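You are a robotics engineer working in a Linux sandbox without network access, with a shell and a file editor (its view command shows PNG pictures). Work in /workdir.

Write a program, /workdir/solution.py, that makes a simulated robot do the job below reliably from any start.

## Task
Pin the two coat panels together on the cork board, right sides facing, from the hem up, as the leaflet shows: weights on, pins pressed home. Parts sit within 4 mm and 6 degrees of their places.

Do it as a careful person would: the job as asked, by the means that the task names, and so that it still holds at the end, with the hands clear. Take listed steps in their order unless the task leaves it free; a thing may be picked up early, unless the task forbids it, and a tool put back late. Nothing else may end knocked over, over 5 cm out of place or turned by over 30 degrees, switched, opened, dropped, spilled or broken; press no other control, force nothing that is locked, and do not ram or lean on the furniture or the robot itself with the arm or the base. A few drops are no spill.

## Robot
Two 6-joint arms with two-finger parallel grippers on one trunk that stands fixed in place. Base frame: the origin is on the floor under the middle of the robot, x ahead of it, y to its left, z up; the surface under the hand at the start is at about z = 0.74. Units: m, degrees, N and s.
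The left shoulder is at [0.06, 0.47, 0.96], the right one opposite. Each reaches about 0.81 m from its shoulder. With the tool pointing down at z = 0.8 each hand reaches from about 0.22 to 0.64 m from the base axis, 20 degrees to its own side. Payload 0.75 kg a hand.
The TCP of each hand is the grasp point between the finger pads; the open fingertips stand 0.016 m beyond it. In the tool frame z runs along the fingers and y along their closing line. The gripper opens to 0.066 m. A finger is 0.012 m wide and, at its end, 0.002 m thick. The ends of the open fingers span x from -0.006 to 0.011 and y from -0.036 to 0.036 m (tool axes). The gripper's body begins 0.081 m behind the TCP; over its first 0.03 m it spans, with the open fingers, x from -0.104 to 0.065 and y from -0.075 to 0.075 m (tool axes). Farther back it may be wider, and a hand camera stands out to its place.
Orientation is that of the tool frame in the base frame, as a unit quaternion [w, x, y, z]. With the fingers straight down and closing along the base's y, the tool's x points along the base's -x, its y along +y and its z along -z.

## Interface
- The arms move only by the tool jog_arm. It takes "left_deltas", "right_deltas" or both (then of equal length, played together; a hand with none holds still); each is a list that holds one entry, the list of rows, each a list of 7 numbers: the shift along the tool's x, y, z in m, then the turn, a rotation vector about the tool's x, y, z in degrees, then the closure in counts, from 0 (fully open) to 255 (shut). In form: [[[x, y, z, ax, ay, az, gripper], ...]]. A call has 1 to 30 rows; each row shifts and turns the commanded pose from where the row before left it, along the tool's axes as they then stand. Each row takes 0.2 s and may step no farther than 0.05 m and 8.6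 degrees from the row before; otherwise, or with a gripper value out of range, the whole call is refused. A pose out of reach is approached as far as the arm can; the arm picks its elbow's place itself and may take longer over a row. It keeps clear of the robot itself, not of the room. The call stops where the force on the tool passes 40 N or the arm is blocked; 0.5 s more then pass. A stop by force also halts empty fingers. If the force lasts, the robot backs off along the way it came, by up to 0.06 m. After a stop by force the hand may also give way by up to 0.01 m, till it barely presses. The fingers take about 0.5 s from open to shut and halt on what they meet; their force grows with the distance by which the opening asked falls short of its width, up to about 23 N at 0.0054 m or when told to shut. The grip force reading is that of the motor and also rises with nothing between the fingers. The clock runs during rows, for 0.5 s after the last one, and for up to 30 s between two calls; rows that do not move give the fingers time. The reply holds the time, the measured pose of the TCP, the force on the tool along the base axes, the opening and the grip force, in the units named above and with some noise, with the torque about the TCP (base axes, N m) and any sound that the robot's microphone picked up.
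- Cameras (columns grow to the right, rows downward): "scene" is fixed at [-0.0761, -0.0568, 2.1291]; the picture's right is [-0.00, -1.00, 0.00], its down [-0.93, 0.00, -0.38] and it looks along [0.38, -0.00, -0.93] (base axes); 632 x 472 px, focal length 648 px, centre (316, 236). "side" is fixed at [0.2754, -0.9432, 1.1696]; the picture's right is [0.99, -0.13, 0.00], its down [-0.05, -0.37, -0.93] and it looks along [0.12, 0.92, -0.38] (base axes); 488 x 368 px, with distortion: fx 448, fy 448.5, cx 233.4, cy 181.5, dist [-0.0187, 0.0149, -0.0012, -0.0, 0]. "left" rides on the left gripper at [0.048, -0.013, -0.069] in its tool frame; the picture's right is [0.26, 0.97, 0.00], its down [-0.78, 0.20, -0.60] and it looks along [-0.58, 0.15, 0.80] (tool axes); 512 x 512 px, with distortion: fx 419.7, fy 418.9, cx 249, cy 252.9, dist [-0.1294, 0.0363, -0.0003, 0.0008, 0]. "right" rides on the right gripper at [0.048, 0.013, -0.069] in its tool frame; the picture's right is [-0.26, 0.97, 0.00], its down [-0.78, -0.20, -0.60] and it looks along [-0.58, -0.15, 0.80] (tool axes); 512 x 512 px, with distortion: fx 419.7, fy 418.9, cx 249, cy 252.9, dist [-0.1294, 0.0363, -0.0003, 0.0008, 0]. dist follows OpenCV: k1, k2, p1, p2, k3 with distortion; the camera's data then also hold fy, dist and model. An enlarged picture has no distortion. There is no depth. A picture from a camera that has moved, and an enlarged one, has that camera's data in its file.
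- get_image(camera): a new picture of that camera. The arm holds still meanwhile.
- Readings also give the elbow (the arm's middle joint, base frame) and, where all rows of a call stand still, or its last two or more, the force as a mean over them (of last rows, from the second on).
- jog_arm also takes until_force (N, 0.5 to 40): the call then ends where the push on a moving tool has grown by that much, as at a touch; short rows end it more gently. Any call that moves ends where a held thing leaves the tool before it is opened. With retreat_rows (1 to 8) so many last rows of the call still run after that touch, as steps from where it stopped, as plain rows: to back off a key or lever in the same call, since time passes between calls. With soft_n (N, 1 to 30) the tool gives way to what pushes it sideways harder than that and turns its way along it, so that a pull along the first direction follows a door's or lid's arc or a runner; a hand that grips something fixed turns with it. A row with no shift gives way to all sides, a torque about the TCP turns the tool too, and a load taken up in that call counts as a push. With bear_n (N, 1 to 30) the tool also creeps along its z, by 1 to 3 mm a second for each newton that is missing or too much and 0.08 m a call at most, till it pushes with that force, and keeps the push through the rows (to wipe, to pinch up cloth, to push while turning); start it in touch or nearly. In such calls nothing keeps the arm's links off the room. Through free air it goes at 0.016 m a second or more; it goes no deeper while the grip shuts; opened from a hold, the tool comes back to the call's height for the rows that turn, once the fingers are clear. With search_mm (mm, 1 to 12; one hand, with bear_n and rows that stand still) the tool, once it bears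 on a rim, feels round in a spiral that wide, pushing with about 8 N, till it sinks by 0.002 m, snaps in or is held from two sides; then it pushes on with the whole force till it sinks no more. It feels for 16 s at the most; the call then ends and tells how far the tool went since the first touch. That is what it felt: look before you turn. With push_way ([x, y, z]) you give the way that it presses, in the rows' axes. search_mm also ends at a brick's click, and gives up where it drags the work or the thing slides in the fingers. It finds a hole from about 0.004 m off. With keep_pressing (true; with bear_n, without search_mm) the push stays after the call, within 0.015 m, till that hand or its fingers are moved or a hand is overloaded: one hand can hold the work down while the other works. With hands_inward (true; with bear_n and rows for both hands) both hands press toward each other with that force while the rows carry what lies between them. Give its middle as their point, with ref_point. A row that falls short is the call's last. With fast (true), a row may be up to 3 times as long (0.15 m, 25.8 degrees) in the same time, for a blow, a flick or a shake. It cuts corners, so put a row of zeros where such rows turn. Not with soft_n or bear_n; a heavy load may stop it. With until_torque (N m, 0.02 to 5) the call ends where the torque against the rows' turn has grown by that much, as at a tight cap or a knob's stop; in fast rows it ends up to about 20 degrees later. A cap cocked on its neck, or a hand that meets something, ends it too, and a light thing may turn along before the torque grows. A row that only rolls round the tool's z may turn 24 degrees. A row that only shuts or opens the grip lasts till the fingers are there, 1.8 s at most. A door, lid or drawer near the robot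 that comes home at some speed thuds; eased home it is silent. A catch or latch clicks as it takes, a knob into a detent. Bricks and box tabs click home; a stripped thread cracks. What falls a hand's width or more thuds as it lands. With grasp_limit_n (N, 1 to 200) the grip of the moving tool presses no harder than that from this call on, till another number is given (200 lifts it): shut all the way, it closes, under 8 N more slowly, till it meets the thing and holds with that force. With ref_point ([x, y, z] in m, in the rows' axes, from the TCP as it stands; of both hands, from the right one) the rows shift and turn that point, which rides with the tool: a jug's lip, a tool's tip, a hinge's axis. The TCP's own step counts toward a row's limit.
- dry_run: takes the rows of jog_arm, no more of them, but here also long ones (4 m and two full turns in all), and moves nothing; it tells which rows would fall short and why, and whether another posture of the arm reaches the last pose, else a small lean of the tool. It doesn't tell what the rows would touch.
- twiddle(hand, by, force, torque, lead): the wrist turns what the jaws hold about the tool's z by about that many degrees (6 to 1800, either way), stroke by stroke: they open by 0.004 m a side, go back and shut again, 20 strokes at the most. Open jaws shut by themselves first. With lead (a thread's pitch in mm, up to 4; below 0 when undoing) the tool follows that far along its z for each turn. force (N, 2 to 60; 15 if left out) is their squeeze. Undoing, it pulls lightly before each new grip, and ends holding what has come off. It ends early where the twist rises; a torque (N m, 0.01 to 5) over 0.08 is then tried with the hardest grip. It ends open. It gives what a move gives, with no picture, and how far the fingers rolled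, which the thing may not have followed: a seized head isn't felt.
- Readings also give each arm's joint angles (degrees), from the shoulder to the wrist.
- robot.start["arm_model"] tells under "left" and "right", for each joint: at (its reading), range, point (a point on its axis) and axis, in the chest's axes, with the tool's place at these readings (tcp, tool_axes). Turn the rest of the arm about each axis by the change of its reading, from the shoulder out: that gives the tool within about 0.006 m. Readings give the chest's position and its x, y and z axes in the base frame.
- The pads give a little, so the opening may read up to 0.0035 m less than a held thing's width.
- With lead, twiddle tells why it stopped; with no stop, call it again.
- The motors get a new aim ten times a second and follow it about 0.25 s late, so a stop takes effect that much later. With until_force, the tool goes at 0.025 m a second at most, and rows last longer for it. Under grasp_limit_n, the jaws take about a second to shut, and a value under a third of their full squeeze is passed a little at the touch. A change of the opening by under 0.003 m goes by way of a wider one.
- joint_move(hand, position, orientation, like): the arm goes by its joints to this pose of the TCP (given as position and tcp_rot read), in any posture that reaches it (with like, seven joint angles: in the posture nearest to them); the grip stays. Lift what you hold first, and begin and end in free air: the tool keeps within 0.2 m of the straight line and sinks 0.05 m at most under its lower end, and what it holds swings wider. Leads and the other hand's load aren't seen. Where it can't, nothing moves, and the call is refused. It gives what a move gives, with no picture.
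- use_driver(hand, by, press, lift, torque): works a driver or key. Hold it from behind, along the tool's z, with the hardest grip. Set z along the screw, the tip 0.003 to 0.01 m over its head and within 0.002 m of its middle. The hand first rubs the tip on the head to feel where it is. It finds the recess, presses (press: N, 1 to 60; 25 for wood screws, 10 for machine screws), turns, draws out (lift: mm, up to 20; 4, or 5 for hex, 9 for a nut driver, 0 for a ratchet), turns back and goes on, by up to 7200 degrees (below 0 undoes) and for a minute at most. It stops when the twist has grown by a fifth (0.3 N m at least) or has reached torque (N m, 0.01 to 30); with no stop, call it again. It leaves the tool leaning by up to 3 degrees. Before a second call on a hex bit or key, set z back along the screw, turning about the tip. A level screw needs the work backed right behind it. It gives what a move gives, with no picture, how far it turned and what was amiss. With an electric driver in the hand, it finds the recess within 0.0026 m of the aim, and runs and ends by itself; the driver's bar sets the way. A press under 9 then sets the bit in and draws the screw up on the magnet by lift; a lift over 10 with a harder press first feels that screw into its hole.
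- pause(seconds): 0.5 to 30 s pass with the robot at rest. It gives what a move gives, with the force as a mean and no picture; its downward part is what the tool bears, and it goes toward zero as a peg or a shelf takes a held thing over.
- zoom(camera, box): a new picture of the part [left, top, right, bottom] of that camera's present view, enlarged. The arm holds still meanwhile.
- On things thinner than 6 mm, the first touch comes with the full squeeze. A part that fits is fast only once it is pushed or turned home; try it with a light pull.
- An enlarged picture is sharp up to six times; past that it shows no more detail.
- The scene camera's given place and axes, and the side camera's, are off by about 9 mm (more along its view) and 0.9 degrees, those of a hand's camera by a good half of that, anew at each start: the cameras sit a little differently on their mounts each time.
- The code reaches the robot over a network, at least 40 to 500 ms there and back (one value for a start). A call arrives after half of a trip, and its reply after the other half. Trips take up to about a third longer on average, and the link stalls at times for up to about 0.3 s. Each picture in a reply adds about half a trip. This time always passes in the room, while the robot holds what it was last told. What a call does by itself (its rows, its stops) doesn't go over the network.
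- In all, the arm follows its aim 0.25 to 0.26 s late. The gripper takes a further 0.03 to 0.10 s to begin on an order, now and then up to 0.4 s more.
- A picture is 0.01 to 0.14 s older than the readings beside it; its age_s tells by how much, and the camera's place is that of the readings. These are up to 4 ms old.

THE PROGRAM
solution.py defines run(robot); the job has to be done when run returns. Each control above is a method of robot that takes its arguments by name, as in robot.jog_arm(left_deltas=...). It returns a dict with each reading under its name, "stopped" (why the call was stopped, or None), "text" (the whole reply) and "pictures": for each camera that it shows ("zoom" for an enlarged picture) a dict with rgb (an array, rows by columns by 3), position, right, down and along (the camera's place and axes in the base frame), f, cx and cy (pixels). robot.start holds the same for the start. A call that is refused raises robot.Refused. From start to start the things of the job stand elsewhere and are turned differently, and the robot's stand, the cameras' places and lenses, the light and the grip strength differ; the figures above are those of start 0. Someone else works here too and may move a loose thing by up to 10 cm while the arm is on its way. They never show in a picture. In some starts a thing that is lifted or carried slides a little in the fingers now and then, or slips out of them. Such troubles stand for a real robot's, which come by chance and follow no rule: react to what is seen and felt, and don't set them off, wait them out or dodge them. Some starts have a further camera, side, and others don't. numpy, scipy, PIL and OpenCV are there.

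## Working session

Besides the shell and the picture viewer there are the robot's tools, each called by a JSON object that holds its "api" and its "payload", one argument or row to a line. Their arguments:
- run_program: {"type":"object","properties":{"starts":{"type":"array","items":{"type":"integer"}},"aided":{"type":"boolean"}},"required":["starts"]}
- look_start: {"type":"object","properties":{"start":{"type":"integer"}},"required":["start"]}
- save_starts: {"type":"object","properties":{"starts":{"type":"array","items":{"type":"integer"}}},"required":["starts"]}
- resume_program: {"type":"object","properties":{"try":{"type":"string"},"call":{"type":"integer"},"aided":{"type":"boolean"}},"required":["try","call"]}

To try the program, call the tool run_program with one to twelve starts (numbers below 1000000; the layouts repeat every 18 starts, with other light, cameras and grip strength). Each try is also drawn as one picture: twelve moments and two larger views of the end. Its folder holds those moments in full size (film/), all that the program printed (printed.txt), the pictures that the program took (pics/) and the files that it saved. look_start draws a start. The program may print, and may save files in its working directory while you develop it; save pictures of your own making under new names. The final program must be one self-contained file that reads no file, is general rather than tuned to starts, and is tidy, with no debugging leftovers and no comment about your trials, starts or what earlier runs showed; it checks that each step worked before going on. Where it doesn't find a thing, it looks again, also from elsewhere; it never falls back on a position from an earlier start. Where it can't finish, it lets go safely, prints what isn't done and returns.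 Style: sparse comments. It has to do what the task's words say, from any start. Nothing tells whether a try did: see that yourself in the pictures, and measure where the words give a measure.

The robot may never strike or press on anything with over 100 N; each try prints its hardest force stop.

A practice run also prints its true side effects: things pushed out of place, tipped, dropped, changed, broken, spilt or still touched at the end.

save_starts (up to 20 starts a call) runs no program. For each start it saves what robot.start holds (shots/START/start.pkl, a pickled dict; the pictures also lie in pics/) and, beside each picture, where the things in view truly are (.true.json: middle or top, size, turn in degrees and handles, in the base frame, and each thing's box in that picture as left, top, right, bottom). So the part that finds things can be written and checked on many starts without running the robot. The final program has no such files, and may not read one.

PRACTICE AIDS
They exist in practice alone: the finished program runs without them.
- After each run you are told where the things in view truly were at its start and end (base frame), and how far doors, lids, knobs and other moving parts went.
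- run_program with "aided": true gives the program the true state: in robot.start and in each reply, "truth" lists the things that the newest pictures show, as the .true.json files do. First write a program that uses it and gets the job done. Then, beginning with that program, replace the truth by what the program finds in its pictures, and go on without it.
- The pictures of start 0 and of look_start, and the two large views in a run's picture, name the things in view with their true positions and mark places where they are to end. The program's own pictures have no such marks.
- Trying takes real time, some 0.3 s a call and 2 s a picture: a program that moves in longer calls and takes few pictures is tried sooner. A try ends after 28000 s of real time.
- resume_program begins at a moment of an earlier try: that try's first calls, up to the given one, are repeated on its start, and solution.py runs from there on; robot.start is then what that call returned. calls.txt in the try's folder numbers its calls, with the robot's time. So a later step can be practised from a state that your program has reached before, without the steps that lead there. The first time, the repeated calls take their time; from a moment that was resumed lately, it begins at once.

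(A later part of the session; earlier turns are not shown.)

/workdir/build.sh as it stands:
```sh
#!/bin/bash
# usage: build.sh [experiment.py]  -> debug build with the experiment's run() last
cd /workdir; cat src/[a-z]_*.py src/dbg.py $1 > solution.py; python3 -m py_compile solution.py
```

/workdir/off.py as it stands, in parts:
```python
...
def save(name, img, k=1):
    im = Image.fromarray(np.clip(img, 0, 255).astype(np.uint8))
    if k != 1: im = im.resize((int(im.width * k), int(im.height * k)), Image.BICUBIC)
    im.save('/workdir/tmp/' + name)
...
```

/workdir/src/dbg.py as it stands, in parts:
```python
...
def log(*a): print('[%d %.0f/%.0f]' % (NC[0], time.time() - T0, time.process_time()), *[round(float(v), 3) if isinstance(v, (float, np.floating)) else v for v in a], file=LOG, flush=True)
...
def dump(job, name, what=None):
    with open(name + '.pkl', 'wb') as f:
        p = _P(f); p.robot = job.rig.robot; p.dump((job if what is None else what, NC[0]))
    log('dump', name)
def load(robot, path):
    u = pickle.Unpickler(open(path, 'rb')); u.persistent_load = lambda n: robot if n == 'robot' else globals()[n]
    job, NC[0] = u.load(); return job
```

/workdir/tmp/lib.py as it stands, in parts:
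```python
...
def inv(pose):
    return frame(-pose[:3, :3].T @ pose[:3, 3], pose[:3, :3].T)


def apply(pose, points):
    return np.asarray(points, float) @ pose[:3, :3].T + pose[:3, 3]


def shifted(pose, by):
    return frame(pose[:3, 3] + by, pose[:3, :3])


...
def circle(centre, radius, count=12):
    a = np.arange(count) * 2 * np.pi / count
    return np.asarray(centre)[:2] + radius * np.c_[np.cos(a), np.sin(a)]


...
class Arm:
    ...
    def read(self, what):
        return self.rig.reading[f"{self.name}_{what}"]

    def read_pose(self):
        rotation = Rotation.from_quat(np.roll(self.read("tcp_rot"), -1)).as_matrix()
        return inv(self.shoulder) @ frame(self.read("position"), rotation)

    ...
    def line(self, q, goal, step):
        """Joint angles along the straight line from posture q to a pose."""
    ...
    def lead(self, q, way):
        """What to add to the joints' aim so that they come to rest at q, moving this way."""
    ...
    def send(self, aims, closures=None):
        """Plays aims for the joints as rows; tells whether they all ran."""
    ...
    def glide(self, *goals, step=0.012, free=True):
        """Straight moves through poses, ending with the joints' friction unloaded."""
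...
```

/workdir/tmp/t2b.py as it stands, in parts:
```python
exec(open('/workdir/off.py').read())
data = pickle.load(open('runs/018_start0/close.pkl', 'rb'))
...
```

```bash
cd /workdir && cat src/g_panels.py src/h_things.py src/dbg.py
```

```text
    def misplacement(self, panel):
        """How far the panel's holes have to move."""
        return apply(self.board @ panel.seat, HOLES) - apply(panel.pose, HOLES)

    def locate_panel(self, panel):
        self.only()
        room = self.room(panel, self.narrow)
        views = self.overhead.look(np.r_[panel.corners(0.01), apply(self.board, DOTS)])
        self.board, share, _ = trace(views, board_outline, self.board, ON_TABLE, (0.004, 0.0015))
        log('board', share, show(self.board))  # DBG
        pose, share = retrace(views, panel.outline, [room.resting(panel, panel.pose)], ON_TABLE)
        log(panel.name, share, show(inv(self.board @ panel.seat) @ pose))  # DBG
        panel.pose = pose

    def glance(self, arm, panel, sigma):
        """Corrects a panel's pose with a hand's camera."""
        view = arm.photo()
        pose, share = retrace([view], panel.outline, [panel.pose], sigma)
        log('glance', share, show(inv(panel.pose) @ pose))  # DBG
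        overlay(view, apply(pose, np.r_[walk(panel.polygon, .005)[0], HOLES]), 'glance')  # DBG
        if share < 0.4:
            raise Failure(f"the {panel.name} is not where it was")
        panel.pose = pose

    def picks(self, arm, panel, depths):
        """Ways to pick a panel up, best first: (cost, place, width, tool pose on it)."""
        room, options = self.room(panel), []
        for depth in depths:
            for cost, x, width, hold in panel.grasps(np.sign(panel.pose[2, 2]), depth):
                cost += arm.access(panel.pose @ hold, RISE)[0] + (depths[0] - depth) / 0.003
                if np.isfinite(cost):
                    cost += crowding(room, panel.pose @ hold, min(width + 0.01, FULL_OPENING))
                    options.append((cost, x, width, hold))
        return ranked(options)

    def laying(self, arm, panel, hold):
        """(cost, pose) of the place nearest to its seat where a held panel can be laid down."""
        places = [(y, self.board @ shifted(panel.seat, y * Y)) for y in mm(0, 8, 16, 24, 32, 42)]
        return min(((y / 0.01 + arm.access(place @ hold, RISE)[0], place) for y, place in places),
                   key=lambda option: option[0])

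    def clasp(self, arm, panel, width, hold):
        """Closes a hand on a panel's edges."""
        arm.glide(panel.pose @ hold, step=0.004)
        armstate(arm, panel.pose @ hold)  # DBG
        if abs(arm.grip(width - 0.008, 4) - width) > 0.004:
            raise Failure(f"the {arm.name} hand missed the {panel.name}")
        hold = inv(panel.pose) @ arm.pose
        arm.load = apply(inv(hold), walk(panel.polygon, 0.02)[0])
        return hold

    def in_hand(self, arm, panel, hold):
        """Checks how a panel sits in the hand."""
        panel.pose = arm.pose @ inv(hold)
        self.glance(arm, panel, (0.003, 0.002, 0.002, 0.03, 0.05, 0.03))
        return inv(panel.pose) @ arm.pose

    def take_panel(self, arm, panel, width, hold):
        self.only(arm)
        arm.grip(min(width + 0.01, FULL_OPENING))
        self.approach(arm, panel.pose @ hold)
        arm.glide(shifted(panel.pose @ hold, 0.014 * Z))
        self.glance(arm, panel, (0.002, 0.002, 0.0005, 0.005, 0.005, 0.02))
        hold = self.clasp(arm, panel, width, hold)
        arm.glide(shifted(arm.pose, RISE), step=0.008)
        return self.in_hand(arm, panel, hold)

    def put_panel(self, arm, panel, hold):
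        place, = cheapest([self.laying(arm, panel, hold)], f"lay the {panel.name} down")
        beside = place @ frame(mm(3.5, 3.5, 0))
        self.approach(arm, beside @ hold, panel)
        arm.glide(shifted(beside @ hold, 0.02 * Z))
        hold = self.in_hand(arm, panel, hold)
        tips = apply(place @ hold, hand_points(arm.opening)[0])
        up = Z * max(place[2, 3] - THICK / 2 - tips[:, 2].min(), 0)
        arm.glide(shifted(beside @ hold, up), step=0.004, free=False)
        armstate(arm, shifted(beside @ hold, up))  # DBG
        goal = aim = shifted(place @ hold, up)
        for _ in range(4):
            arm.glide(aim, step=0.002, free=False)
            armstate(arm, goal)  # DBG
            miss = apply(place, HOLES) - apply(arm.pose @ inv(hold), HOLES)
            if norm(miss[:, :2]).max() < 0.0007:
                break
            aim = twisted(aim, 0.5 * twist_between(arm.pose, goal))
        panel.pose = arm.pose @ inv(hold)
        log('   let go at', show(inv(place) @ panel.pose))  # DBG
        arm.grip(min(arm.opening + 0.007, FULL_OPENING), 4)
        arm.load = arm.load[:0]
        arm.glide(shifted(arm.pose, 0.008 * Z), shifted(arm.pose, RISE))

    def carry_panel(self, panel):
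        options = [(cost + self.laying(arm, panel, hold)[0], arm, width, hold)
                   for arm in self.arms for cost, _, width, hold in self.picks(arm, panel, mm(5, 1.3))]
        arm, width, hold = cheapest(options, f"carry the {panel.name}")
        log('carry', arm.name, width, show(hold))  # DBG
        self.put_panel(arm, panel, self.take_panel(arm, panel, width, hold))

    def meeting(self, giver, taker, held, wanted):
        """(cost, pose) of the best place in the air to pass a panel from hand to hand."""
        middle = (giver.stand[:3, 3] + taker.stand[:3, 3]) / 2
        poses = [frame(middle + (ahead, 0, 0), rot(Z, yaw) @ rot(X, 90 * giver.side))
                 for ahead in (0.32, 0.37, 0.42) for yaw in (-15, 0, 15)]
        return min(((giver.access(pose @ held, -0.03 * pose[:3, 2])[0] + taker.access(pose @ wanted, 0.03 * pose[:3, 2])[0],
                     pose) for pose in poses), key=lambda option: option[0])

    def turn_panel(self, panel):
        """Turns a panel over by passing it from hand to hand, and lays it down."""
        options = []
        for giver, taker in (self.arms, self.arms[::-1]):
            first = self.picks(giver, panel, mm(8, 1.3))[:20]
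            second = ranked((cost + self.laying(taker, panel, hold)[0], x, width, hold)
                            for cost, x, width, hold in panel.grasps(1, 0.0045) if first)
            pairs = ranked((a[0] + b[0], a[2:], b[2:]) for a in first for b in second if abs(a[1] - b[1]) > 0.035)
            for cost, a, b in pairs[:20]:
                effort, pose = self.meeting(giver, taker, a[1], b[1])
                options.append((cost + effort, giver, taker, a, b, pose))
        giver, taker, first, (width, hold), pose = cheapest(options, f"turn the {panel.name} over")
        log('turn', giver.name, show(first[1]), show(hold), show(pose))  # DBG
        held, across = self.take_panel(giver, panel, *first), pose[:3, 2]
        taker.grip(min(width + 0.016, FULL_OPENING))
        self.approach(giver, pose @ held, panel, rise=-0.01 * across)
        giver.glide(pose @ held)
        self.approach(taker, pose @ hold, panel, rise=0.09 * across)
        held = self.in_hand(giver, panel, held)
        taker.glide(panel.pose @ shifted(hold, 0.014 * Z))
        self.glance(taker, panel, (0.002, 0.002, 0.002, 0.02, 0.02, 0.02))
        hold = self.clasp(taker, panel, width, hold)
        giver.grip(FULL_OPENING, 2)
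        giver.load = giver.load[:0]
        giver.glide(shifted(giver.pose, -0.08 * across))
        self.park(giver)
        self.put_panel(taker, panel, self.in_hand(taker, panel, hold))

    def pushes(self, panel):
        """Pushes on the panel's edge, best first: (error left, point, direction, distance)."""
        holes, middle = apply(panel.pose, HOLES), apply(panel.pose, panel.centre)
        wanted, options = lift(self.misplacement(panel)).ravel(), []
        points, normals = walk(panel.polygon, 0.006)
        straight = (np.roll(normals, 1, 0) * np.roll(normals, -1, 0)).sum(1) > 0.9
        for point, normal in zip(apply(panel.pose, points[straight]), normals[straight] @ panel.pose[:3, :3].T):
            for slant in (-20, -10, 0, 10, 20):
                way = rot(Z, slant) @ unit(lift(-normal))
                turning = np.cross(point - middle, way)[2] / GYRATION ** 2 * Z
                effect = (way + np.cross(turning, holes - middle)).ravel()
                amount = min(effect @ wanted / (effect @ effect), 0.045, 0.15 / max(norm(turning), 1e-6))
                if amount > 0:
                    stroke = amount * (way + np.cross(turning, point - middle))
                    options.append((norm(wanted - amount * effect) / norm(wanted), point, unit(stroke), norm(stroke), normal))
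        return ranked(options)

    def push_panel(self, panel):
        """Nudges a panel toward its seat with the shut fingertips."""
        room, options = self.room(panel), []
        for left, point, way, distance, normal in self.pushes(panel)[:80]:
            if options and 10 * left + 0.5 > min(option[0] for option in options):
                break
            for arm, tilt, turn in product(self.arms, (0, 25, 40, 50), (-30, 0, 30)):
                pose = reaching(point, lean(arm.bearing(point) + turn, tilt), THICK / 2)
                toe = apply(pose, FINGER_END) - point
                low, high = (min(toe[toe[:, 2] < height], key=normal.dot) for height in (0, THICK / 2))
                pose = shifted(pose, -lift(low + high) / 2)
                start, end = shifted(pose, -0.005 * way), shifted(pose, (distance + 0.0003) * way)
                cost = 10 * left + ((low - high) @ normal / 0.001) ** 2 + max(arm.access(p, RISE)[0] for p in (start, end))
                if np.isfinite(cost):
                    options.append((cost + max(crowding(room, p, 0) for p in (start, end)), arm, start, end, way))
        arm, start, end, way = cheapest(options, f"push the {panel.name}")
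        log('push', arm.name, apply(start, TIP) * 1000, apply(end, TIP) * 1000, angle(end[:3, 2], -Z))  # DBG
        self.only(arm)
        arm.grip(0)
        self.approach(arm, start)
        arm.glide(shifted(start, -0.003 * Z), step=0.008, free=False)
        armstate(arm, start)  # DBG
        aim = shifted(end, -0.003 * Z)
        for _ in range(4):
            arm.glide(aim, step=0.003, free=False)
            armstate(arm, end)  # DBG
            short = (apply(end, TIP) - apply(arm.pose, TIP)) @ way
            if short < 0.0003:
                break
            aim = shifted(aim, min(short, 0.001) * way)
        arm.glide(shifted(end, 0.006 * Z - 0.004 * way), shifted(end, RISE - 0.004 * way))
        panel.pose = shifted(panel.pose, (end - start)[:3, 3] - 0.005 * way)

    def find_loose(self, views, area=WORK_AREA):
        self.loose, points = [], plane(*area, 0.001, 0.008)
        room = self.room()
        for kind in (Weight("brass"), Pin("red"), Pin("white")):
            taken = [apply(thing.pose, 0.7 * thing.surface) for thing in self.loose + self.placed]
            poses = kind.search(views, room, points, np.concatenate([apply(self.board, DOTS), *taken]))
            self.loose += [type(kind)(kind.colour, pose) for pose in poses]

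    def roll(self, arm, room, pose, width, hold, rise=None, extra=lambda tool: 0):
        """(cost, pose) of the best way round to grip or leave a round thing that has a pose."""
        options = []
        turns = np.arange(0, 360, 15)
        if abs(pose[2, 2]) > 0.98:
            turns = heading(pose[:2, :2].T @ (pose - arm.stand)[:2, 3]) + np.r_[-24:25:4, 30:331:15]
        for turn in turns:
            turned = pose @ frame(rotation=rot(Z, turn))
            tool = turned @ hold
            if tool[2, 2] < -0.45:
                way = lead_in(tool) if rise is None else rise
                options.append((arm.access(tool, way)[0] + (tool[2, 1] / 0.3) ** 2 + extra(tool), turned, way))
        best = np.inf, pose
        for cost, turned, way in ranked(options):
            if cost < best[0]:
                cost += crowding(room, turned @ hold, width, way)
                best = (cost, turned) if cost < best[0] else best
        return best

    def close_up(self, arm, thing, margin=0.01):
        reach = norm(thing.profile).max() + margin
        return arm.photo(thing.pose[:3, 3] + reach * np.r_[np.eye(3), -np.eye(3)] @ arm.pose[:3, :3].T)

    def held(self, arm, thing, hold):
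        """Checks how a round thing sits in the hand."""
        thing.pose = arm.pose @ inv(hold)
        view, room = self.close_up(arm, thing, 0.003), self.room(thing)
        pose = thing.snap([view], room, thing.pose, IN_HAND, mm(1.2, 0.8, 0.5, 0.3, 0.2, 0.15))[1]
        log('held', show(inv(thing.pose) @ pose), arm.opening)  # DBG
        drawn(view, thing, pose, 'held')  # DBG
        if abs(arm.opening - thing.width) > 0.009 or not thing.shown(view, room, pose):
            raise Failure(f"the {thing.name} slipped")
        thing.pose = pose
        return inv(pose) @ view.tool

    def take(self, arm, thing, width, hold):
        """Picks a round thing up; returns how it is held."""
        self.only(arm)
        room = self.room(thing)
        pose, = cheapest([self.roll(arm, room, thing.pose, width + SLACK, hold)], f"grip the {thing.name}")
        arm.grip(width + SLACK)
        self.approach(arm, pose @ hold, rise=lead_in(pose @ hold))
        view, spot = self.close_up(arm, thing), thing.pose[:3, 3]
        thing.pose = thing.settle(view, room, spot, spot - self.overhead.lens.pose[:3, 3])[1]
        log('take', thing.name, show(pose), 'now', (thing.pose - pose)[:3, 3] * 1000, angle(thing.pose[:3, 2], pose[:3, 2]))  # DBG
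        drawn(view, thing, thing.pose, 'take')  # DBG
        if not thing.shown(view, room, thing.pose):
            raise Failure(f"the {thing.name} is not where it was")
        pose, = cheapest([self.roll(arm, room, thing.pose, width + SLACK, hold,
                                    extra=lambda tool: (norm(twist_between(arm.pose, tool)[3:]) / 0.2) ** 2)],
                         f"grip the {thing.name}")
        tool = pose @ hold
        if norm(twist_between(arm.pose, tool)[3:]) > 0.15:
            self.approach(arm, tool, rise=lead_in(tool))
        arm.glide(shifted(tool, 0.35 * lead_in(tool)), step=0.008)
        armstate(arm, shifted(tool, 0.35 * lead_in(tool)))  # DBG
        arm.glide(tool, step=0.004)
        armstate(arm, tool)  # DBG
        if norm(apply(arm.pose, TIP) - apply(tool, TIP)) > 0.0012:
            arm.glide(tool, step=0.004)
            armstate(arm, tool)  # DBG
        opening = arm.grip(width - 0.008, 4)
        armstate(arm, tool)  # DBG
        if abs(opening - width) > 0.004:
            raise Failure(f"the {arm.name} hand missed the {thing.name}")
        arm.load = apply(inv(hold), np.r_[thing.surface, [thing.profile[0, 1] * Z]])
        arm.glide(shifted(arm.pose, RISE), step=0.008)
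        return self.held(arm, thing, hold)

    def let_go(self, arm, slack=SLACK):
        arm.grip(min(arm.opening + slack, FULL_OPENING), 4)
        arm.load = arm.load[:0]
        arm.glide(shifted(arm.pose, 0.02 * Z), step=0.005)
        arm.glide(shifted(arm.pose, RISE))

    def put(self, arm, thing, width, hold, place):
        room = self.room(thing)
        place, = cheapest([self.roll(arm, room, place, width + SLACK, hold, RISE)], f"put the {thing.name} down")
        self.approach(arm, place @ hold, thing)
        arm.glide(shifted(place @ hold, 0.012 * Z))
        hold = self.held(arm, thing, hold)
        arm.glide(shifted(place @ hold, 0.003 * Z), step=0.004)
        armstate(arm, place @ hold)  # DBG
        arm.glide(place @ hold, step=0.002, free=False)
        armstate(arm, place @ hold)  # DBG
        thing.pose = place
        self.let_go(arm)

    def plans(self, things, seat, arms):
        """Ways to bring one of the things to a seat in one go: (cost, arm, thing, width, hold)."""
        options = []
        for arm, thing in product(arms, things):
            room = self.room(thing)
            for cost, width, hold in thing.grasps(True):
                cost += self.roll(arm, room, thing.pose, width + SLACK, hold)[0]
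                if cost < min((option[0] for option in options), default=np.inf):
                    options.append((cost + self.roll(arm, room, seat, width + 0.002, hold, 0.025 * Z)[0], arm, thing, width, hold))
        return ranked(options)

    def set_weight(self, ring):
        seat = self.board @ frame(ring + THICK * Z - Weight.foot)
        arm, thing, width, hold = cheapest(self.plans([t for t in self.loose if isinstance(t, Weight)], seat, self.arms), "set a weight")
        self.put(arm, thing, width, self.take(arm, thing, width, hold), seat)
        self.loose.remove(thing)
        self.placed.append(thing)

    def watch(self, arm, tool, point):
        """Brings the other hand's camera to look across this one's work; returns that arm."""
        other = self.arms[arm is self.left]
        busy = apply(tool, np.concatenate(hand_points(0.02)))
        hand, sight = np.concatenate(hand_points(FULL_OPENING)), other.mount[:3, :3] @ unit(np.array([0, -0.3, 1]))
        options = []
        for across, tilt, distance in product(range(60, 121, 10), (20, 28, 36), (0.19, 0.22)):
            turn = lean(heading(tool[:3, 2]) + across * arm.side, tilt)
            pose = placing(other.mount[:3, 3], point - distance * turn @ sight, turn)
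            q = other.solve(pose)
            if q is not None and norm(apply(pose, hand)[::2, None, :2] - busy[::2, :2]).min() > 0.025:
                options.append((strain(q) + ((across - 90) / 30) ** 2 + ((tilt - 30) / 15) ** 2 + distance / 0.1, q))
        other.grip(FULL_OPENING)
        self.travel(other, *cheapest(options, "watch the pin"))
        other.rest()
        return other
import time, pickle
np.set_printoptions(precision=2, suppress=True, linewidth=220)
LOG = open('log.txt', 'w'); T0 = time.time(); NC = [0]
def log(*a): print('[%d %.0f/%.0f]' % (NC[0], time.time() - T0, time.process_time()), *[round(float(v), 3) if isinstance(v, (float, np.floating)) else v for v in a], file=LOG, flush=True)
def show(T): return '%s %s' % ((T[:3, 3] * 1000).round(1), np.degrees(turn_of(T)).round(1))
_call = Rig.call
def call(self, control, **k):
    NC[0] += 1
    try: r = _call(self, control, **k)
    except Exception as e:
        NC[0] -= 1; log('REFUSED', control, e); raise
    if r.get('stopped'): log('STOPPED', control, r['stopped'][:75])
    extra = [l for l in r['text'].split('\n') if 'clock' in r and not l.startswith(('clock', 'left_', 'right_', 'chest', 'left joints', 'right joints', 'stops so far'))]
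    if extra and not r.get('stopped'): log('NOTE', control, extra)
    if r.get('truth'): self.truth = r['truth']
    return r
Rig.call = call
def side(job, P, k=6):
    if 'side' not in job.rig.robot.start['pictures']: return
    v = View(job.rig.robot.start['pictures']['side']); v.pose = job.right.stand @ inv(job.right.shoulder) @ v.given
    job.rig.picture('side', zoom_box(v, v.project(np.array([P])), v.size[0] / k))
def armstate(a, goal=None):
    log('  ', a.name[0], *(('miss', ((apply(a.pose, TIP) - apply(goal, TIP)) * 1000).round(1), round(float(np.degrees(norm(twist_between(goal, a.pose)[3:]))), 1)) if goal is not None else (a.q.round(),)), 'F', np.round(a.read('force')).astype(int), 'o', round(a.opening * 1000, 1))
VERBOSE = False
def overlay(view, pts, name, k=1):
    img = cv2.resize(view.rgb, None, fx=k, fy=k, interpolation=cv2.INTER_CUBIC)
    for p in view.project(pts): cv2.circle(img, tuple(np.round((p + .5) * k - .5).astype(int).tolist()), 1, (0, 255, 255), -1)
    cv2.imwrite('k%03d_%s.png' % (NC[0], name), np.clip(img[..., ::-1], 0, 255).astype(np.uint8))
def keep(job, arm, panel, name):
    pts = np.r_[panel.corners(), apply(panel.pose, HOLES)]
    overlay(arm.photo(), pts, name)
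def drawn(view, thing, pose, name, more=np.zeros((0, 3))):
    overlay(view, np.r_[apply(pose, thing.contour(apply(inv(pose), view.pose[:3, 3]))[0]), more], name)
class _P(pickle.Pickler):
    def persistent_id(s, o):
        if o is s.robot: return 'robot'
        if isinstance(o, type) and globals().get(o.__name__) is o and o.__module__ == Rig.__module__: return o.__name__
def dump(job, name, what=None):
    with open(name + '.pkl', 'wb') as f:
        p = _P(f); p.robot = job.rig.robot; p.dump((job if what is None else what, NC[0]))
    log('dump', name)
def load(robot, path):
    u = pickle.Unpickler(open(path, 'rb')); u.persistent_load = lambda n: robot if n == 'robot' else globals()[n]
    job, NC[0] = u.load(); return job
```

```bash
cd /workdir && cat exp/e6.py exp/e7.py exp/e8.py; cat L; cat off.py; cat tmp/fake.py; ls runs tmp; cat tmp/t6.py tmp/t8.py
```

```text
def align(job, panel):
    for k in range(4):
        job.locate_panel(panel)
        m = norm(job.misplacement(panel)).max(); log('off', m * 1000)
        if m < .0006 or k == 3: break
        job.push_panel(panel)
def run(robot):
    import os; print(os.getcwd(), os.path.exists('/workdir/runs'))
    job = Job(robot); views = job.survey(); job.find_loose(views)
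    for arm in job.arms[::-1]:
        job.only(arm); job.calibrate(arm)
    job.carry_panel(job.wide); align(job, job.wide)
    job.turn_panel(job.narrow); align(job, job.narrow)
    dump(job, 'panels')
    for ring in RINGS: job.set_weight(ring)
    job.only(); dump(job, 'weights')
def run(robot):
    job = load(robot, '/workdir/runs/020_start0/weights.pkl'); NC[0] = 165
    seat = job.board @ frame(HOLES[0] + 2 * THICK * Z - Pin.foot); mouth = apply(seat, Pin.foot)
    arm, pin, width, hold = cheapest(job.plans([t for t in job.loose if t.colour == 'red' and abs(t.pose[2, 2]) < .5], seat, job.arms), 'pin')
    hold = job.take(arm, pin, width, hold); room = job.room(pin)
    seat, = cheapest([job.roll(arm, room, seat, width + .002, hold, .025 * Z)], 'set')
    other = job.watch(arm, seat @ hold, mouth + .01 * Z)
    job.approach(arm, seat @ hold, pin)
    out = []
    def look():
        nonlocal hold
        around = np.concatenate([lift(circle(mouth, .009), mouth[2] + z) for z in (-.002, .036)])
        views = [a.photo(around) for a in (arm, other)]
        views[1].hidden += arm.silhouettes()[:2]
        guess = views[0].tool @ inv(hold)
        pose = pin.snap(views, room, guess, IN_HAND, mm(1.2, .8, .5, .3, .2, .15))[1]
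        log('look', show(inv(guess) @ pose), 'point', (apply(pose, pin.point) - mouth) * 1000, 'axis', np.degrees(pose[:2, 2]))
        for v, n in zip(views, 'ab'): drawn(v, pin, pose, n, lift(circle(mouth, .00205), mouth[2]))
        out.append((views, guess)); hold = inv(pose) @ views[0].tool
    arm.home_in(shifted(seat @ hold, .015 * Z), apply(inv(hold), pin.point)); arm.rest(); look()
    arm.home_in(shifted(seat @ hold, .012 * Z), apply(inv(hold), pin.point)); arm.rest(); look()
    dump(job, 'above', (job, arm, other, pin, seat, hold, room))
    for z in (8, 5, 2, -1, -4):
        goal = shifted(seat @ hold, z / 1000 * Z)
        arm.glide(goal, step=.002, free=False); armstate(arm, goal); look()
    job.let_go(arm, .004)
    overlay(other.photo(np.concatenate([lift(circle(mouth, .009), mouth[2] + z) for z in (-.002, .036)])), apply(seat, pin.surface), 'end')
    dump(job, 'looks', (out, seat, room))
def run(robot):
    job, arm, other, pin, seat, hold, room = load(robot, '/workdir/runs/021_start0/above.pkl')
    pt = apply(inv(hold), pin.point); mouth = apply(seat, pin.foot); data = []
    def rep(n, g, aim):
        j = jacobian(arm.q)[1]; tau = j.T @ np.r_[arm.read('force'), arm.read('wrist_torque')]
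        log(n, (apply(arm.pose, pt) - mouth) * 1000, 'dq', arm.q - arm.follow(arm.q, g), 'F', arm.read('force')); data.append((aim, arm.q, tau))
    def look():
        around = np.concatenate([lift(circle(mouth, .009), mouth[2] + z) for z in (-.002, .03)])
        views = [a.photo(around) for a in (arm, other)]
        views[0].hidden = []; views[1].hidden += arm.silhouettes()[:2]
        guess = views[0].tool @ inv(hold)
        pose = pin.snap(views, room, guess, IN_HAND, mm(1.2, .8, .5, .3, .2, .15))[1]
        log('look', show(inv(guess) @ pose), 'point', (apply(pose, pin.point) - mouth) * 1000, 'axis', np.degrees(pose[:2, 2]))
        for v, n in zip(views, 'ab'): drawn(v, pin, pose, n)
    goal = shifted(seat @ hold, .0125 * Z)
    q = arm.follow(arm.q, goal); way = np.where(arm.follow(q, shifted(goal, -.005 * Z)) < q, -1, 1)
    margin = np.array([.2, .5, .2, .6, .6, .6]); bias = np.zeros(3)
    for k in range(5):
        q = arm.follow(q, shifted(goal, bias))
        a, b = q - way * margin + arm.lead(q, -way), q + arm.lead(q, way)
        m = b.copy(); m[1] -= way[1] * margin[1]
        arm.send([a, a, a, (a + m) / 2, m, m, (m + b) / 2, b, b]); rep('B', goal, b)
        miss = apply(goal, pt) - apply(arm.pose, pt)
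        if norm(miss[:2]) < .0006: break
        bias += .8 * miss
    for z in (8, 5, 2, -1, -4, -8, -14):
        goal = shifted(seat @ hold, z / 1000 * Z)
        path = [p + arm.lead(p, way) for p in arm.line(q, shifted(goal, bias), .001)]; q = arm.follow(q, shifted(goal, bias))
        arm.send(path + path[-1:]); rep(z, goal, path[-1])
        if z in (5, -1, -8, -14): look()
    dump(job, 'pressed', (job, arm, other, pin, seat, hold, room, data))
    arm.send([arm.q + arm.lead(arm.q, 0)] * 2)
    job.let_go(arm, .004)
    v = other.photo(np.concatenate([lift(circle(mouth, .009), mouth[2] + z) for z in (-.002, .03)])); drawn(v, pin, seat, 'end')
#!/bin/bash
# L [regex to show] [run dir glob] : latest log
d=$(ls -d /workdir/runs/${2:-}* | tail -1); tail -8 $d/printed.txt
if [ -n "$1" ]; then grep -E "$1" $d/log.txt; else grep -vE "\] +(fix|cheapest|shown|seen|board) " $d/log.txt; fi | tr -s ' ' | sed -E 's/^\[([0-9]+) [0-9\/]+\]/\1/; s/\[ /[/g; s/ \]/]/g' | cut -c1-200
"""offline helpers"""
import glob, json, os, pickle, sys
import numpy as np
from PIL import Image
src = ''.join(open(f).read() for f in sorted(glob.glob('/workdir/src/[a-z]_*.py')))
open('/workdir/tmp/lib.py', 'w').write(src)
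exec(compile(src, '/workdir/tmp/lib.py', 'exec'))
np.set_printoptions(precision=2, suppress=True, linewidth=220)
def log(*a): print(*[round(float(v), 3) if isinstance(v, (float, np.floating)) else v for v in a])
def show(T): return '%s %s' % ((T[:3, 3] * 1000).round(1), np.degrees(turn_of(T)).round(1))
def keep(*a, **k): pass
def pic(f):
    d = json.load(open(f[:-4] + '.json')); d['rgb'] = np.array(Image.open(f).convert('RGB')); return d
class Replay:
    def __init__(s, run):
        s.files = [f for f in sorted(glob.glob(run + '/pics/*.png')) if '/000_' not in f]
        s.robot = s; s.start = {'pictures': {'scene': pic(run + '/pics/000_scene.png')}}
    def picture(s, cam, box=None): return View(pic(s.files.pop(0)))
def save(name, img, k=1):
    im = Image.fromarray(np.clip(img, 0, 255).astype(np.uint8))
    if k != 1: im = im.resize((int(im.width * k), int(im.height * k)), Image.BICUBIC)
    im.save('/workdir/tmp/' + name)
def dots(view, pts, k=1, img=None, col=(0, 255, 255), r=1):
    img = cv2.resize(view.rgb, None, fx=k, fy=k, interpolation=cv2.INTER_CUBIC) if img is None else img
    for p in view.project(pts):
        cv2.circle(img, tuple(np.round(((p + .5) * k - .5)).astype(int).tolist()), r, col, -1)
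    return img
def tile(ims, cols):
    h = max(i.shape[0] for i in ims); w = max(i.shape[1] for i in ims)
    M = np.zeros((h * ((len(ims) + cols - 1) // cols), w * cols, 3), np.float32)
    for k, i in enumerate(ims): M[k // cols * h:k // cols * h + i.shape[0], k % cols * w:k % cols * w + i.shape[1]] = i
    return M
exec(open('/workdir/tmp/t3.py').read().split('if __name__')[0])
import time
class R: pass
def fakejob(s):
    r = R(); r.start = pickle.load(open('shots/%d/start.pkl' % (s % 18), 'rb')); job = Job(r)
    c = [t for t in json.load(open('shots/%d/pics/000_scene.true.json' % (s % 18)))['things'] if t['name'] == 'seam kit board'][0]['centre']
    for a in job.arms: a.stand = inv(frame((c[0], c[1], .749))) @ a.shoulder
    job.board = frame(Z * CORK); job.c = c
    return job
runs:
002_start0
004_start0
005_start0
006_start0
006_start14
006_start9
007_start1
008_start18
008_start19
008_start20
008_start21
008_start22
008_start23
008_start24
008_start25
008_start26
009_start0
010_start0
011_start0
012_start0
013_start0
014_start0
015_start0
016_start0
017_start0
018_start0
019_start0
020_start0
021_start0
022_start0
023_start0

tmp:
a.png
b.png
cal0.pkl
cal14.pkl
cal9.pkl
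fake.py
lathe.pkl
lib.py
loose_18.pkl
loose_19.pkl
loose_20.pkl
loose_21.pkl
loose_22.pkl
loose_23.pkl
loose_24.pkl
loose_25.pkl
loose_26.pkl
m.png
m2.png
mounts.pkl
o1
o2
sv_1.pkl
sv_18.pkl
sv_19.pkl
sv_20.pkl
sv_21.pkl
sv_22.pkl
sv_23.pkl
sv_24.pkl
sv_25.pkl
sv_26.pkl
t1.py
t2.py
t2b.py
t3.py
t4.py
t5.py
t6.py
t7.py
t8.py
exec(open('/workdir/tmp/fake.py').read())
seen = set()
for s in range(18):
    job = fakejob(s); key = tuple(job.c[:2])
    if key in seen: continue
    seen.add(key); print(s, key)
    for k in (0, 2, 5, 6, 7, 8):
        seats = [job.board @ frame(h + mm(0, 0, 13)) for h in HOLES]
        room = Room(furniture(job.board, job.right.stand) + [b for p in seats[max(k - 3, 0):k] for b in Pin('w', p).boxes()] + [slab(job.board, NARROW, .004)] + [b for r in RINGS for b in Weight('b', job.board @ frame(r + mm(0, 0, 16))).boxes()])
        out = []
        for arm in job.arms[::-1]:
            for tilt in (35, 42, 48, 53, 58):
                hold = placing(TIP - Z * (4.5 - 5 * np.cos(np.radians(tilt))) / np.sin(np.radians(tilt)) / 1000, np.zeros(3), lean(0, tilt)); best = (np.inf, 0)
                for turn in range(-40, 41, 4):
                    pose = seats[k] @ frame(rotation=rot(Z, arm.bearing(seats[k][:3, 3]) + turn)) @ hold
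                    c = arm.access(pose, .025 * Z)[0]
                    if c < best[0]: best = min(best, (c + crowding(room, pose, .015), turn))
                out.append('%4.1f@%3d' % best if np.isfinite(best[0]) else '    -   ')
            out.append('|')
        print('  ', k + 1, *out)
exec(open('/workdir/tmp/fake.py').read())
_log = log; log = lambda *a: None
for s in [int(a) for a in sys.argv[1:]]:
    job = fakejob(s); f = 'tmp/loose_%d.pkl' % s
    if not os.path.exists(f):
        views, mat, b = pickle.load(open('tmp/sv_%d.pkl' % s, 'rb')); job.find_loose(views); pickle.dump([(t.colour, t.pose) for t in job.loose], open(f, 'wb'))
    job.loose = [(Weight if c == 'brass' else Pin)(c, p) for c, p in pickle.load(open(f, 'rb'))]
    for p in (job.wide, job.narrow): p.pose = job.board @ p.seat
    out = []; t0 = time.time()
    for t in job.loose:
        seat = job.board @ frame(RINGS[1] + THICK * Z - t.foot if t.colour == 'brass' else HOLES[4] + 2 * THICK * Z - t.foot)
        o = job.plans([t], seat, job.arms)
        out.append('%s:%.1f/%.0f' % (t.colour[0], o[0][0], angle(o[0][4][:3, 2], -Z)) if o else '%s:NONE(%.1f)' % (t.colour[0], min(c + job.roll(job.right, job.room(t), t.pose, w + SLACK, h)[0] for c, w, h in t.grasps(False))))
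    print(s, *out, '%.0fs' % (time.time() - t0))
```

View /workdir/start0/pics/000_scene.png

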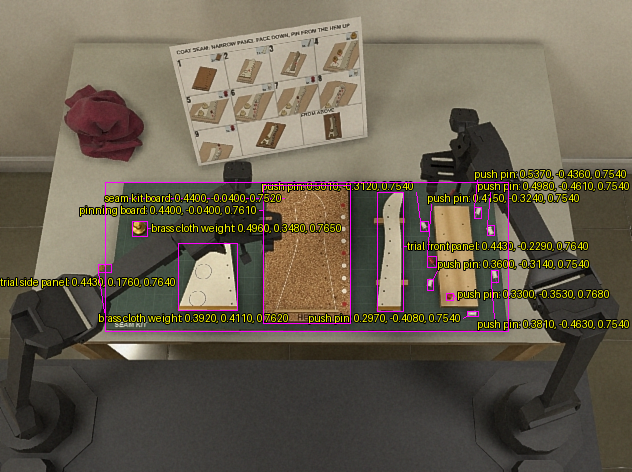

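```bash
cd /workdir && ./L "" 023; ./L "" 021 | tail -50; ls runs/023_start0 runs/023_start0/*/ | head -60; cat start0/pics/000_scene.true.json 2>/dev/null | head -5; python3 - <<'E'
import json
d=json.load(open('/workdir/shots/0/pics/000_scene.true.json'))
for t in d['things']: print(t)
print([k for k in d])
E
```

```text
194 B [1.08 3.21 3.63] dq [0.14 0.19 -0.44 0.19 -0.17 -0.11] F [-2.1, -3.1, 1.1]
195 B [3.22 -0.95 2.83] dq [-0.27 0.24 0.25 1.28 -1.21 -1.11] F [-1.5, -3.7, 1.8]
196 B [0.11 1.12 2.93] dq [0.35 0.21 0.26 2.01 -1.13 -1.5] F [-2.0, -3.5, 1.7]
197 B [-0.19 0.06 3.21] dq [0.12 0.06 0.46 1.1 -1.2 -1.1] F [-3.7, -3.5, 3.6]
198 8 [-0.43 -0.82 -2.46] dq [0.11 0.14 0.46 1.07 -0.99 -1.13] F [-2.3, -2.8, 3.7]
199 5 [-0.15 -0.61 -5.06] dq [0.11 0.13 0.46 1.16 -1.09 -1.05] F [-0.9, -2.5, 5.0]
201 look [-0.2 0.4 1.4] [-0.9 0.4 0.] point [-1.86 -0.07 -2.9] axis [-1.01 0.28]
202 2 [0.57 -0.28 -7.16] dq [0.07 0.06 0.43 1.2 -1.17 -1.03] F [-4.1, -6.2, 7.0]
203 -1 [1.18 0.2 -9.25] dq [-0. 0.04 0.44 1.09 -1.45 -1.05] F [-3.4, -6.2, 9.4]
205 look [-0.4 0.4 1.5] [-0.4 2.6 -0.] point [-0.94 0.01 -6.73] axis [0.12 1.58]
206 -4 [1.44 0.51 -11.96] dq [0.04 0.04 0.4 1.28 -1.47 -1.12] F [-2.4, -5.0, 9.1]
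207 NOTE jog_arm ['heard: snap']
207 -8 [1.94 0.73 -13.55] dq [0. -0.37 0.43 1.12 -1.21 -0.99] F [-5.3, -8.8, 12.3]
209 look [-0.5 0.3 0.8] [-0.7 2.9 -0.] point [-0.08 0.27 -11.72] axis [-0.12 1.9]
210 -14 [3.17 2.54 -14.49] dq [0.01 -0.95 0.53 1.16 -1.52 -0.86] F [-7.9, -14.1, 20.7]
212 look [-0.8 0.3 2.2] [-1.8 2.7 0.] point [1.21 1.8 -11.2] axis [-1.52 1.43]
212 dump pressed
168 take red pin [-19.8 -280.7 5.5] [-24.5 87.6 24.5] now [-0.24 -0.21 0.] 0.788
169 r miss [-1.1 -0.9 0.6] 0.4 F [2 2 0] o 18.0
170 r miss [0.9 -1.2 0.2] 0.2 F [7 3 -1] o 18.0
171 r miss [0.6 -0.9 0.3] 0.3 F [4 1 -1] o 18.0
172 r miss [0.6 -0.9 0.4] 0.2 F [3 2 0] o 9.9
174 held [3.1 0.6 -0.8] [0.3 2.7 -0.] 0.01
178 REFUSED joint_move it found no way there; nothing moved
179 REFUSED joint_move it found no way there; nothing moved
187 look [-2.9 -0. 1.] [1.3 -2.1 -0.] point [-1.47 0.58 8.91] axis [-0.22 -2.82]
187 REFUSED joint_move it found no way there; nothing moved
188 REFUSED joint_move it found no way there; nothing moved
193 look [0.1 -0.2 -0.] [0.6 -1.4 -0.] point [-0.46 2.94 3.49] axis [-0.23 -1.98]
193 dump above
194 r miss [1.5 2.9 1.1] 0.6 F [0 2 -1] o 9.9
196 look [-0.2 0.3 -0.1] [-0.7 0.3 0.] point [-0.01 3.45 -0.08] axis [-0.6 -0.07]
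197 r miss [1.1 2.9 4.1] 0.8 F [-1 -1 2] o 9.9
199 look [0.4 -0.2 -0.1] [0.4 0.2 -0.] point [0.03 4. -0.01] axis [0.09 -0.83]
200 r miss [2.8 4.5 6.6] 1.3 F [-2 -4 6] o 9.9
202 look [-0.1 0.1 0.1] [-0.3 1.8 -0.] point [1.45 4.85 -0.22] axis [-0.07 0.59]
203 r miss [3.6 5.7 9.6] 1.5 F [-2 -1 7] o 9.9
205 look [-0.9 0.2 0.4] [-0.3 3. -0.] point [1.47 5.43 0.25] axis [0.21 1.36]
206 r miss [4.3 7. 12.5] 2.1 F [-1 -2 7] o 9.9
208 look [-0.3 0.1 0.7] [-0.7 6.8 -0.] point [2.1 5.93 0.23] axis [1.18 4.61]
212 dump looks
runs/023_start0:
calls.txt
film
film.png
k201_a.png
k201_b.png
k205_a.png
k205_b.png
k209_a.png
k209_b.png
k212_a.png
k212_b.png
k217_end.png
log.txt
pics
pressed.pkl
printed.txt
solution.py

runs/023_start0/film/:
00_401s.png
01_401s.png
02_401s.png
03_422s.png
04_422s.png
05_422s.png
06_422s.png
07_422s.png
08_422s.png
09_442s.png
10_442s.png
11_442s.png

runs/023_start0/pics/:
230_zoom.json
230_zoom.png
237_zoom.json
237_zoom.png
238_zoom.json
238_zoom.png
241_zoom.json
241_zoom.png
242_zoom.json
242_zoom.png
246_zoom.json
246_zoom.png
247_zoom.json
247_zoom.png
249_zoom.json
249_zoom.png
250_zoom.json
250_zoom.png
255_zoom.json
255_zoom.png
{'name': 'trial side panel', 'centre': [0.443, 0.176, 0.764], 'size': [0.13, 0.286, 0.002], 'yaw': -90.0, 'tilt': 0, 'foot_top_z': [0.763, 0.765], 'box': [178, 243, 237, 310]}
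{'name': 'trial front panel', 'centre': [0.443, -0.229, 0.764], 'size': [0.072, 0.286, 0.002], 'yaw': 90.0, 'tilt': 180, 'foot_top_z': [0.763, 0.765], 'box': [377, 192, 403, 311]}
{'name': 'brass cloth weight', 'centre': [0.392, 0.411, 0.762], 'size': [0.032, 0.032, 0.033], 'yaw': 128.0, 'tilt': 30, 'foot_top_z': [0.736, 0.787], 'box': [98, 264, 111, 272]}
{'name': 'brass cloth weight', 'centre': [0.496, 0.348, 0.765], 'size': [0.032, 0.032, 0.033], 'yaw': -176.0, 'tilt': 0, 'foot_top_z': [0.749, 0.782], 'box': [132, 221, 147, 236]}
{'name': 'push pin', 'centre': [0.33, -0.353, 0.768], 'size': [0.011, 0.011, 0.028], 'yaw': -90.0, 'tilt': 0, 'foot_top_z': [0.754, 0.782], 'box': [446, 293, 453, 300]}
{'name': 'push pin', 'centre': [0.297, -0.408, 0.754], 'size': [0.011, 0.011, 0.028], 'yaw': -176.0, 'tilt': 90, 'foot_top_z': [0.746, 0.762], 'box': [467, 311, 478, 316]}
{'name': 'push pin', 'centre': [0.36, -0.314, 0.754], 'size': [0.011, 0.011, 0.028], 'yaw': 72.0, 'tilt': 90, 'foot_top_z': [0.748, 0.761], 'box': [427, 279, 433, 290]}
{'name': 'push pin', 'centre': [0.381, -0.463, 0.754], 'size': [0.011, 0.011, 0.028], 'yaw': 99.0, 'tilt': 90, 'foot_top_z': [0.748, 0.761], 'box': [491, 270, 498, 282]}
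{'name': 'push pin', 'centre': [0.415, -0.324, 0.754], 'size': [0.011, 0.011, 0.028], 'yaw': 121.0, 'tilt': 90, 'foot_top_z': [0.748, 0.761], 'box': [427, 256, 436, 267]}
{'name': 'push pin', 'centre': [0.498, -0.461, 0.754], 'size': [0.011, 0.011, 0.028], 'yaw': -70.0, 'tilt': 90, 'foot_top_z': [0.748, 0.761], 'box': [487, 225, 494, 235]}
{'name': 'push pin', 'centre': [0.501, -0.312, 0.754], 'size': [0.011, 0.011, 0.028], 'yaw': 114.0, 'tilt': 90, 'foot_top_z': [0.748, 0.761], 'box': [420, 221, 428, 231]}
{'name': 'push pin', 'centre': [0.537, -0.436, 0.754], 'size': [0.011, 0.011, 0.028], 'yaw': 64.0, 'tilt': 90, 'foot_top_z': [0.748, 0.761], 'box': [474, 207, 481, 218]}
{'name': 'push pin', 'centre': [0.584, -0.38, 0.754], 'size': [0.011, 0.011, 0.028], 'yaw': 54.0, 'tilt': 90, 'foot_top_z': [0.748, 0.761]}
{'name': 'pinning board', 'centre': [0.44, -0.04, 0.761], 'size': [0.19, 0.33, 0.024], 'yaw': -90.0, 'tilt': 0, 'foot_top_z': [0.749, 0.773], 'box': [263, 185, 350, 323]}
{'name': 'seam kit board', 'centre': [0.44, -0.04, 0.752], 'size': [0.88, 0.36, 0.025], 'yaw': -90.0, 'tilt': 0, 'foot_top_z': [0.74, 0.765], 'box': [105, 182, 508, 331]}
['time_s', 'things']
```

```bash
cd /workdir && cat > exp/e9.py <<'E'
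def run(robot):
    job, arm, other, pin, seat, hold, room = load(robot, '/workdir/runs/021_start0/above.pkl')
    pt = apply(inv(hold), pin.point); data = []
    arm.glide(shifted(arm.pose, .03 * Z))
    q0 = arm.q; aim = q0 + arm.lead(q0, 0); log('q0', q0, 'lead+', arm.lead(q0, 1), 'lead-', arm.lead(q0, -1))
    for j, step, n in ((0, .06, 7), (2, .15, 7), (4, .15, 7), (1, .25, 6)):
        for s in [1] * n + [-1] * (2 * n) + [1] * n:
            aim = aim + s * step * np.eye(6)[j]
            arm.send([aim, aim]); data.append((j, aim, arm.q, arm.read_pose(), arm.read('force'), arm.read('wrist_torque')))
    pickle.dump((q0, data), open('steps.pkl', 'wb'))
E
./build.sh exp/e9.py
```

```text
(no output)
```

{"api": "resume_program", "payload": {
  "try": "021_start0",
  "call": 193
}}

```text
start 0: the program ran to its end; ended at 538 s after 109 calls; force stops 0; side effects: seam pin is still touched; picture: runs/024_start0/film.png
truly, at the start (base frame, m): trial side panel middle [0.443, 0.176, 0.764], turned -90.0 degrees; trial front panel middle [0.443, -0.229, 0.764], turned 90.0 degrees; brass cloth weight middle [0.392, 0.411, 0.762], turned 128.0 degrees; brass cloth weight middle [0.496, 0.348, 0.765], turned -176.0 degrees; push pin middle [0.33, -0.353, 0.768], turned -90.0 degrees; push pin middle [0.297, -0.408, 0.754], turned -176.0 degrees; push pin middle [0.36, -0.314, 0.754], turned 72.0 degrees; push pin middle [0.381, -0.463, 0.754], turned 99.0 degrees; push pin middle [0.415, -0.324, 0.754], turned 121.0 degrees; push pin middle [0.498, -0.461, 0.754], turned -70.0 degrees; push pin middle [0.501, -0.312, 0.754], turned 114.0 degrees; push pin middle [0.537, -0.436, 0.754], turned 64.0 degrees; push pin middle [0.584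, -0.38, 0.754], turned 54.0 degrees; pinning board middle [0.44, -0.04, 0.761], turned -90.0 degrees; seam kit board middle [0.44, -0.04, 0.752], turned -90.0 degrees
truly, at the end (base frame, m): trial side panel middle [0.443, -0.039, 0.766], turned -90.0 degrees; trial front panel middle [0.443, -0.068, 0.768], turned -90.0 degrees; brass cloth weight middle [0.388, -0.023, 0.783], turned -20.0 degrees; brass cloth weight middle [0.328, -0.016, 0.783], turned 139.0 degrees; push pin middle [0.33, -0.353, 0.768], turned -90.0 degrees; push pin middle [0.297, -0.408, 0.754], turned -176.0 degrees; push pin middle [0.36, -0.314, 0.754], turned 72.0 degrees; push pin middle [0.381, -0.463, 0.754], turned 99.0 degrees; push pin middle [0.313, -0.09, 0.814], turned 140.0 degrees; push pin middle [0.498, -0.461, 0.754], turned -70.0 degrees; push pin middle [0.501, -0.312, 0.754], turned 114.0 degrees; push pin middle [0.537, -0.436, 0.754], turned 64.0 degrees; push pin middle [0.584, -0.38, 0.754], turned 54.0 degrees; seam kit board middle [0.44, -0.04, 0.752], turned -90.0 degrees; pinning board middle [0.44, -0.04, 0.761], turned -90.0 degrees
```

```bash
cd /workdir && ./L "" 024; cat > tmp/t9.py <<'E'
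exec(open('/workdir/off.py').read())
q0, data = pickle.load(open('runs/024_start0/steps.pkl','rb'))
img = np.full((900, 1300, 3), 255, np.uint8)
for j in range(6):
    y0 = 75 + 150*j; s = (120, 35, 55, 55, 55, 55)[j]
    cv2.line(img,(0,y0),(1300,y0),(200,200,200)); cv2.putText(img,'q%d (%d px/deg)'%(j,s),(2,y0-55),0,.4,(0,0,0))
    for k,d in enumerate(data):
        cv2.circle(img,(10+k*11,int(y0-s*(d[1][j]-data[0][1][j]))),2,(255,0,0),-1)
        cv2.circle(img,(10+k*11,int(y0-s*(d[2][j]-q0[j]))),2,(0,0,0),-1)
save('a.png', img)
E
python3 tmp/t9.py
```

```text
194 q0 [54.43 19.72 132.97 -19.87 -22.56 6.21] lead+ [0.25 0.18 0.12 0.4 -0.16 0.41] lead- [-0.15 -2.21 -0.97 -0.12 -0.64 -0.33]
```

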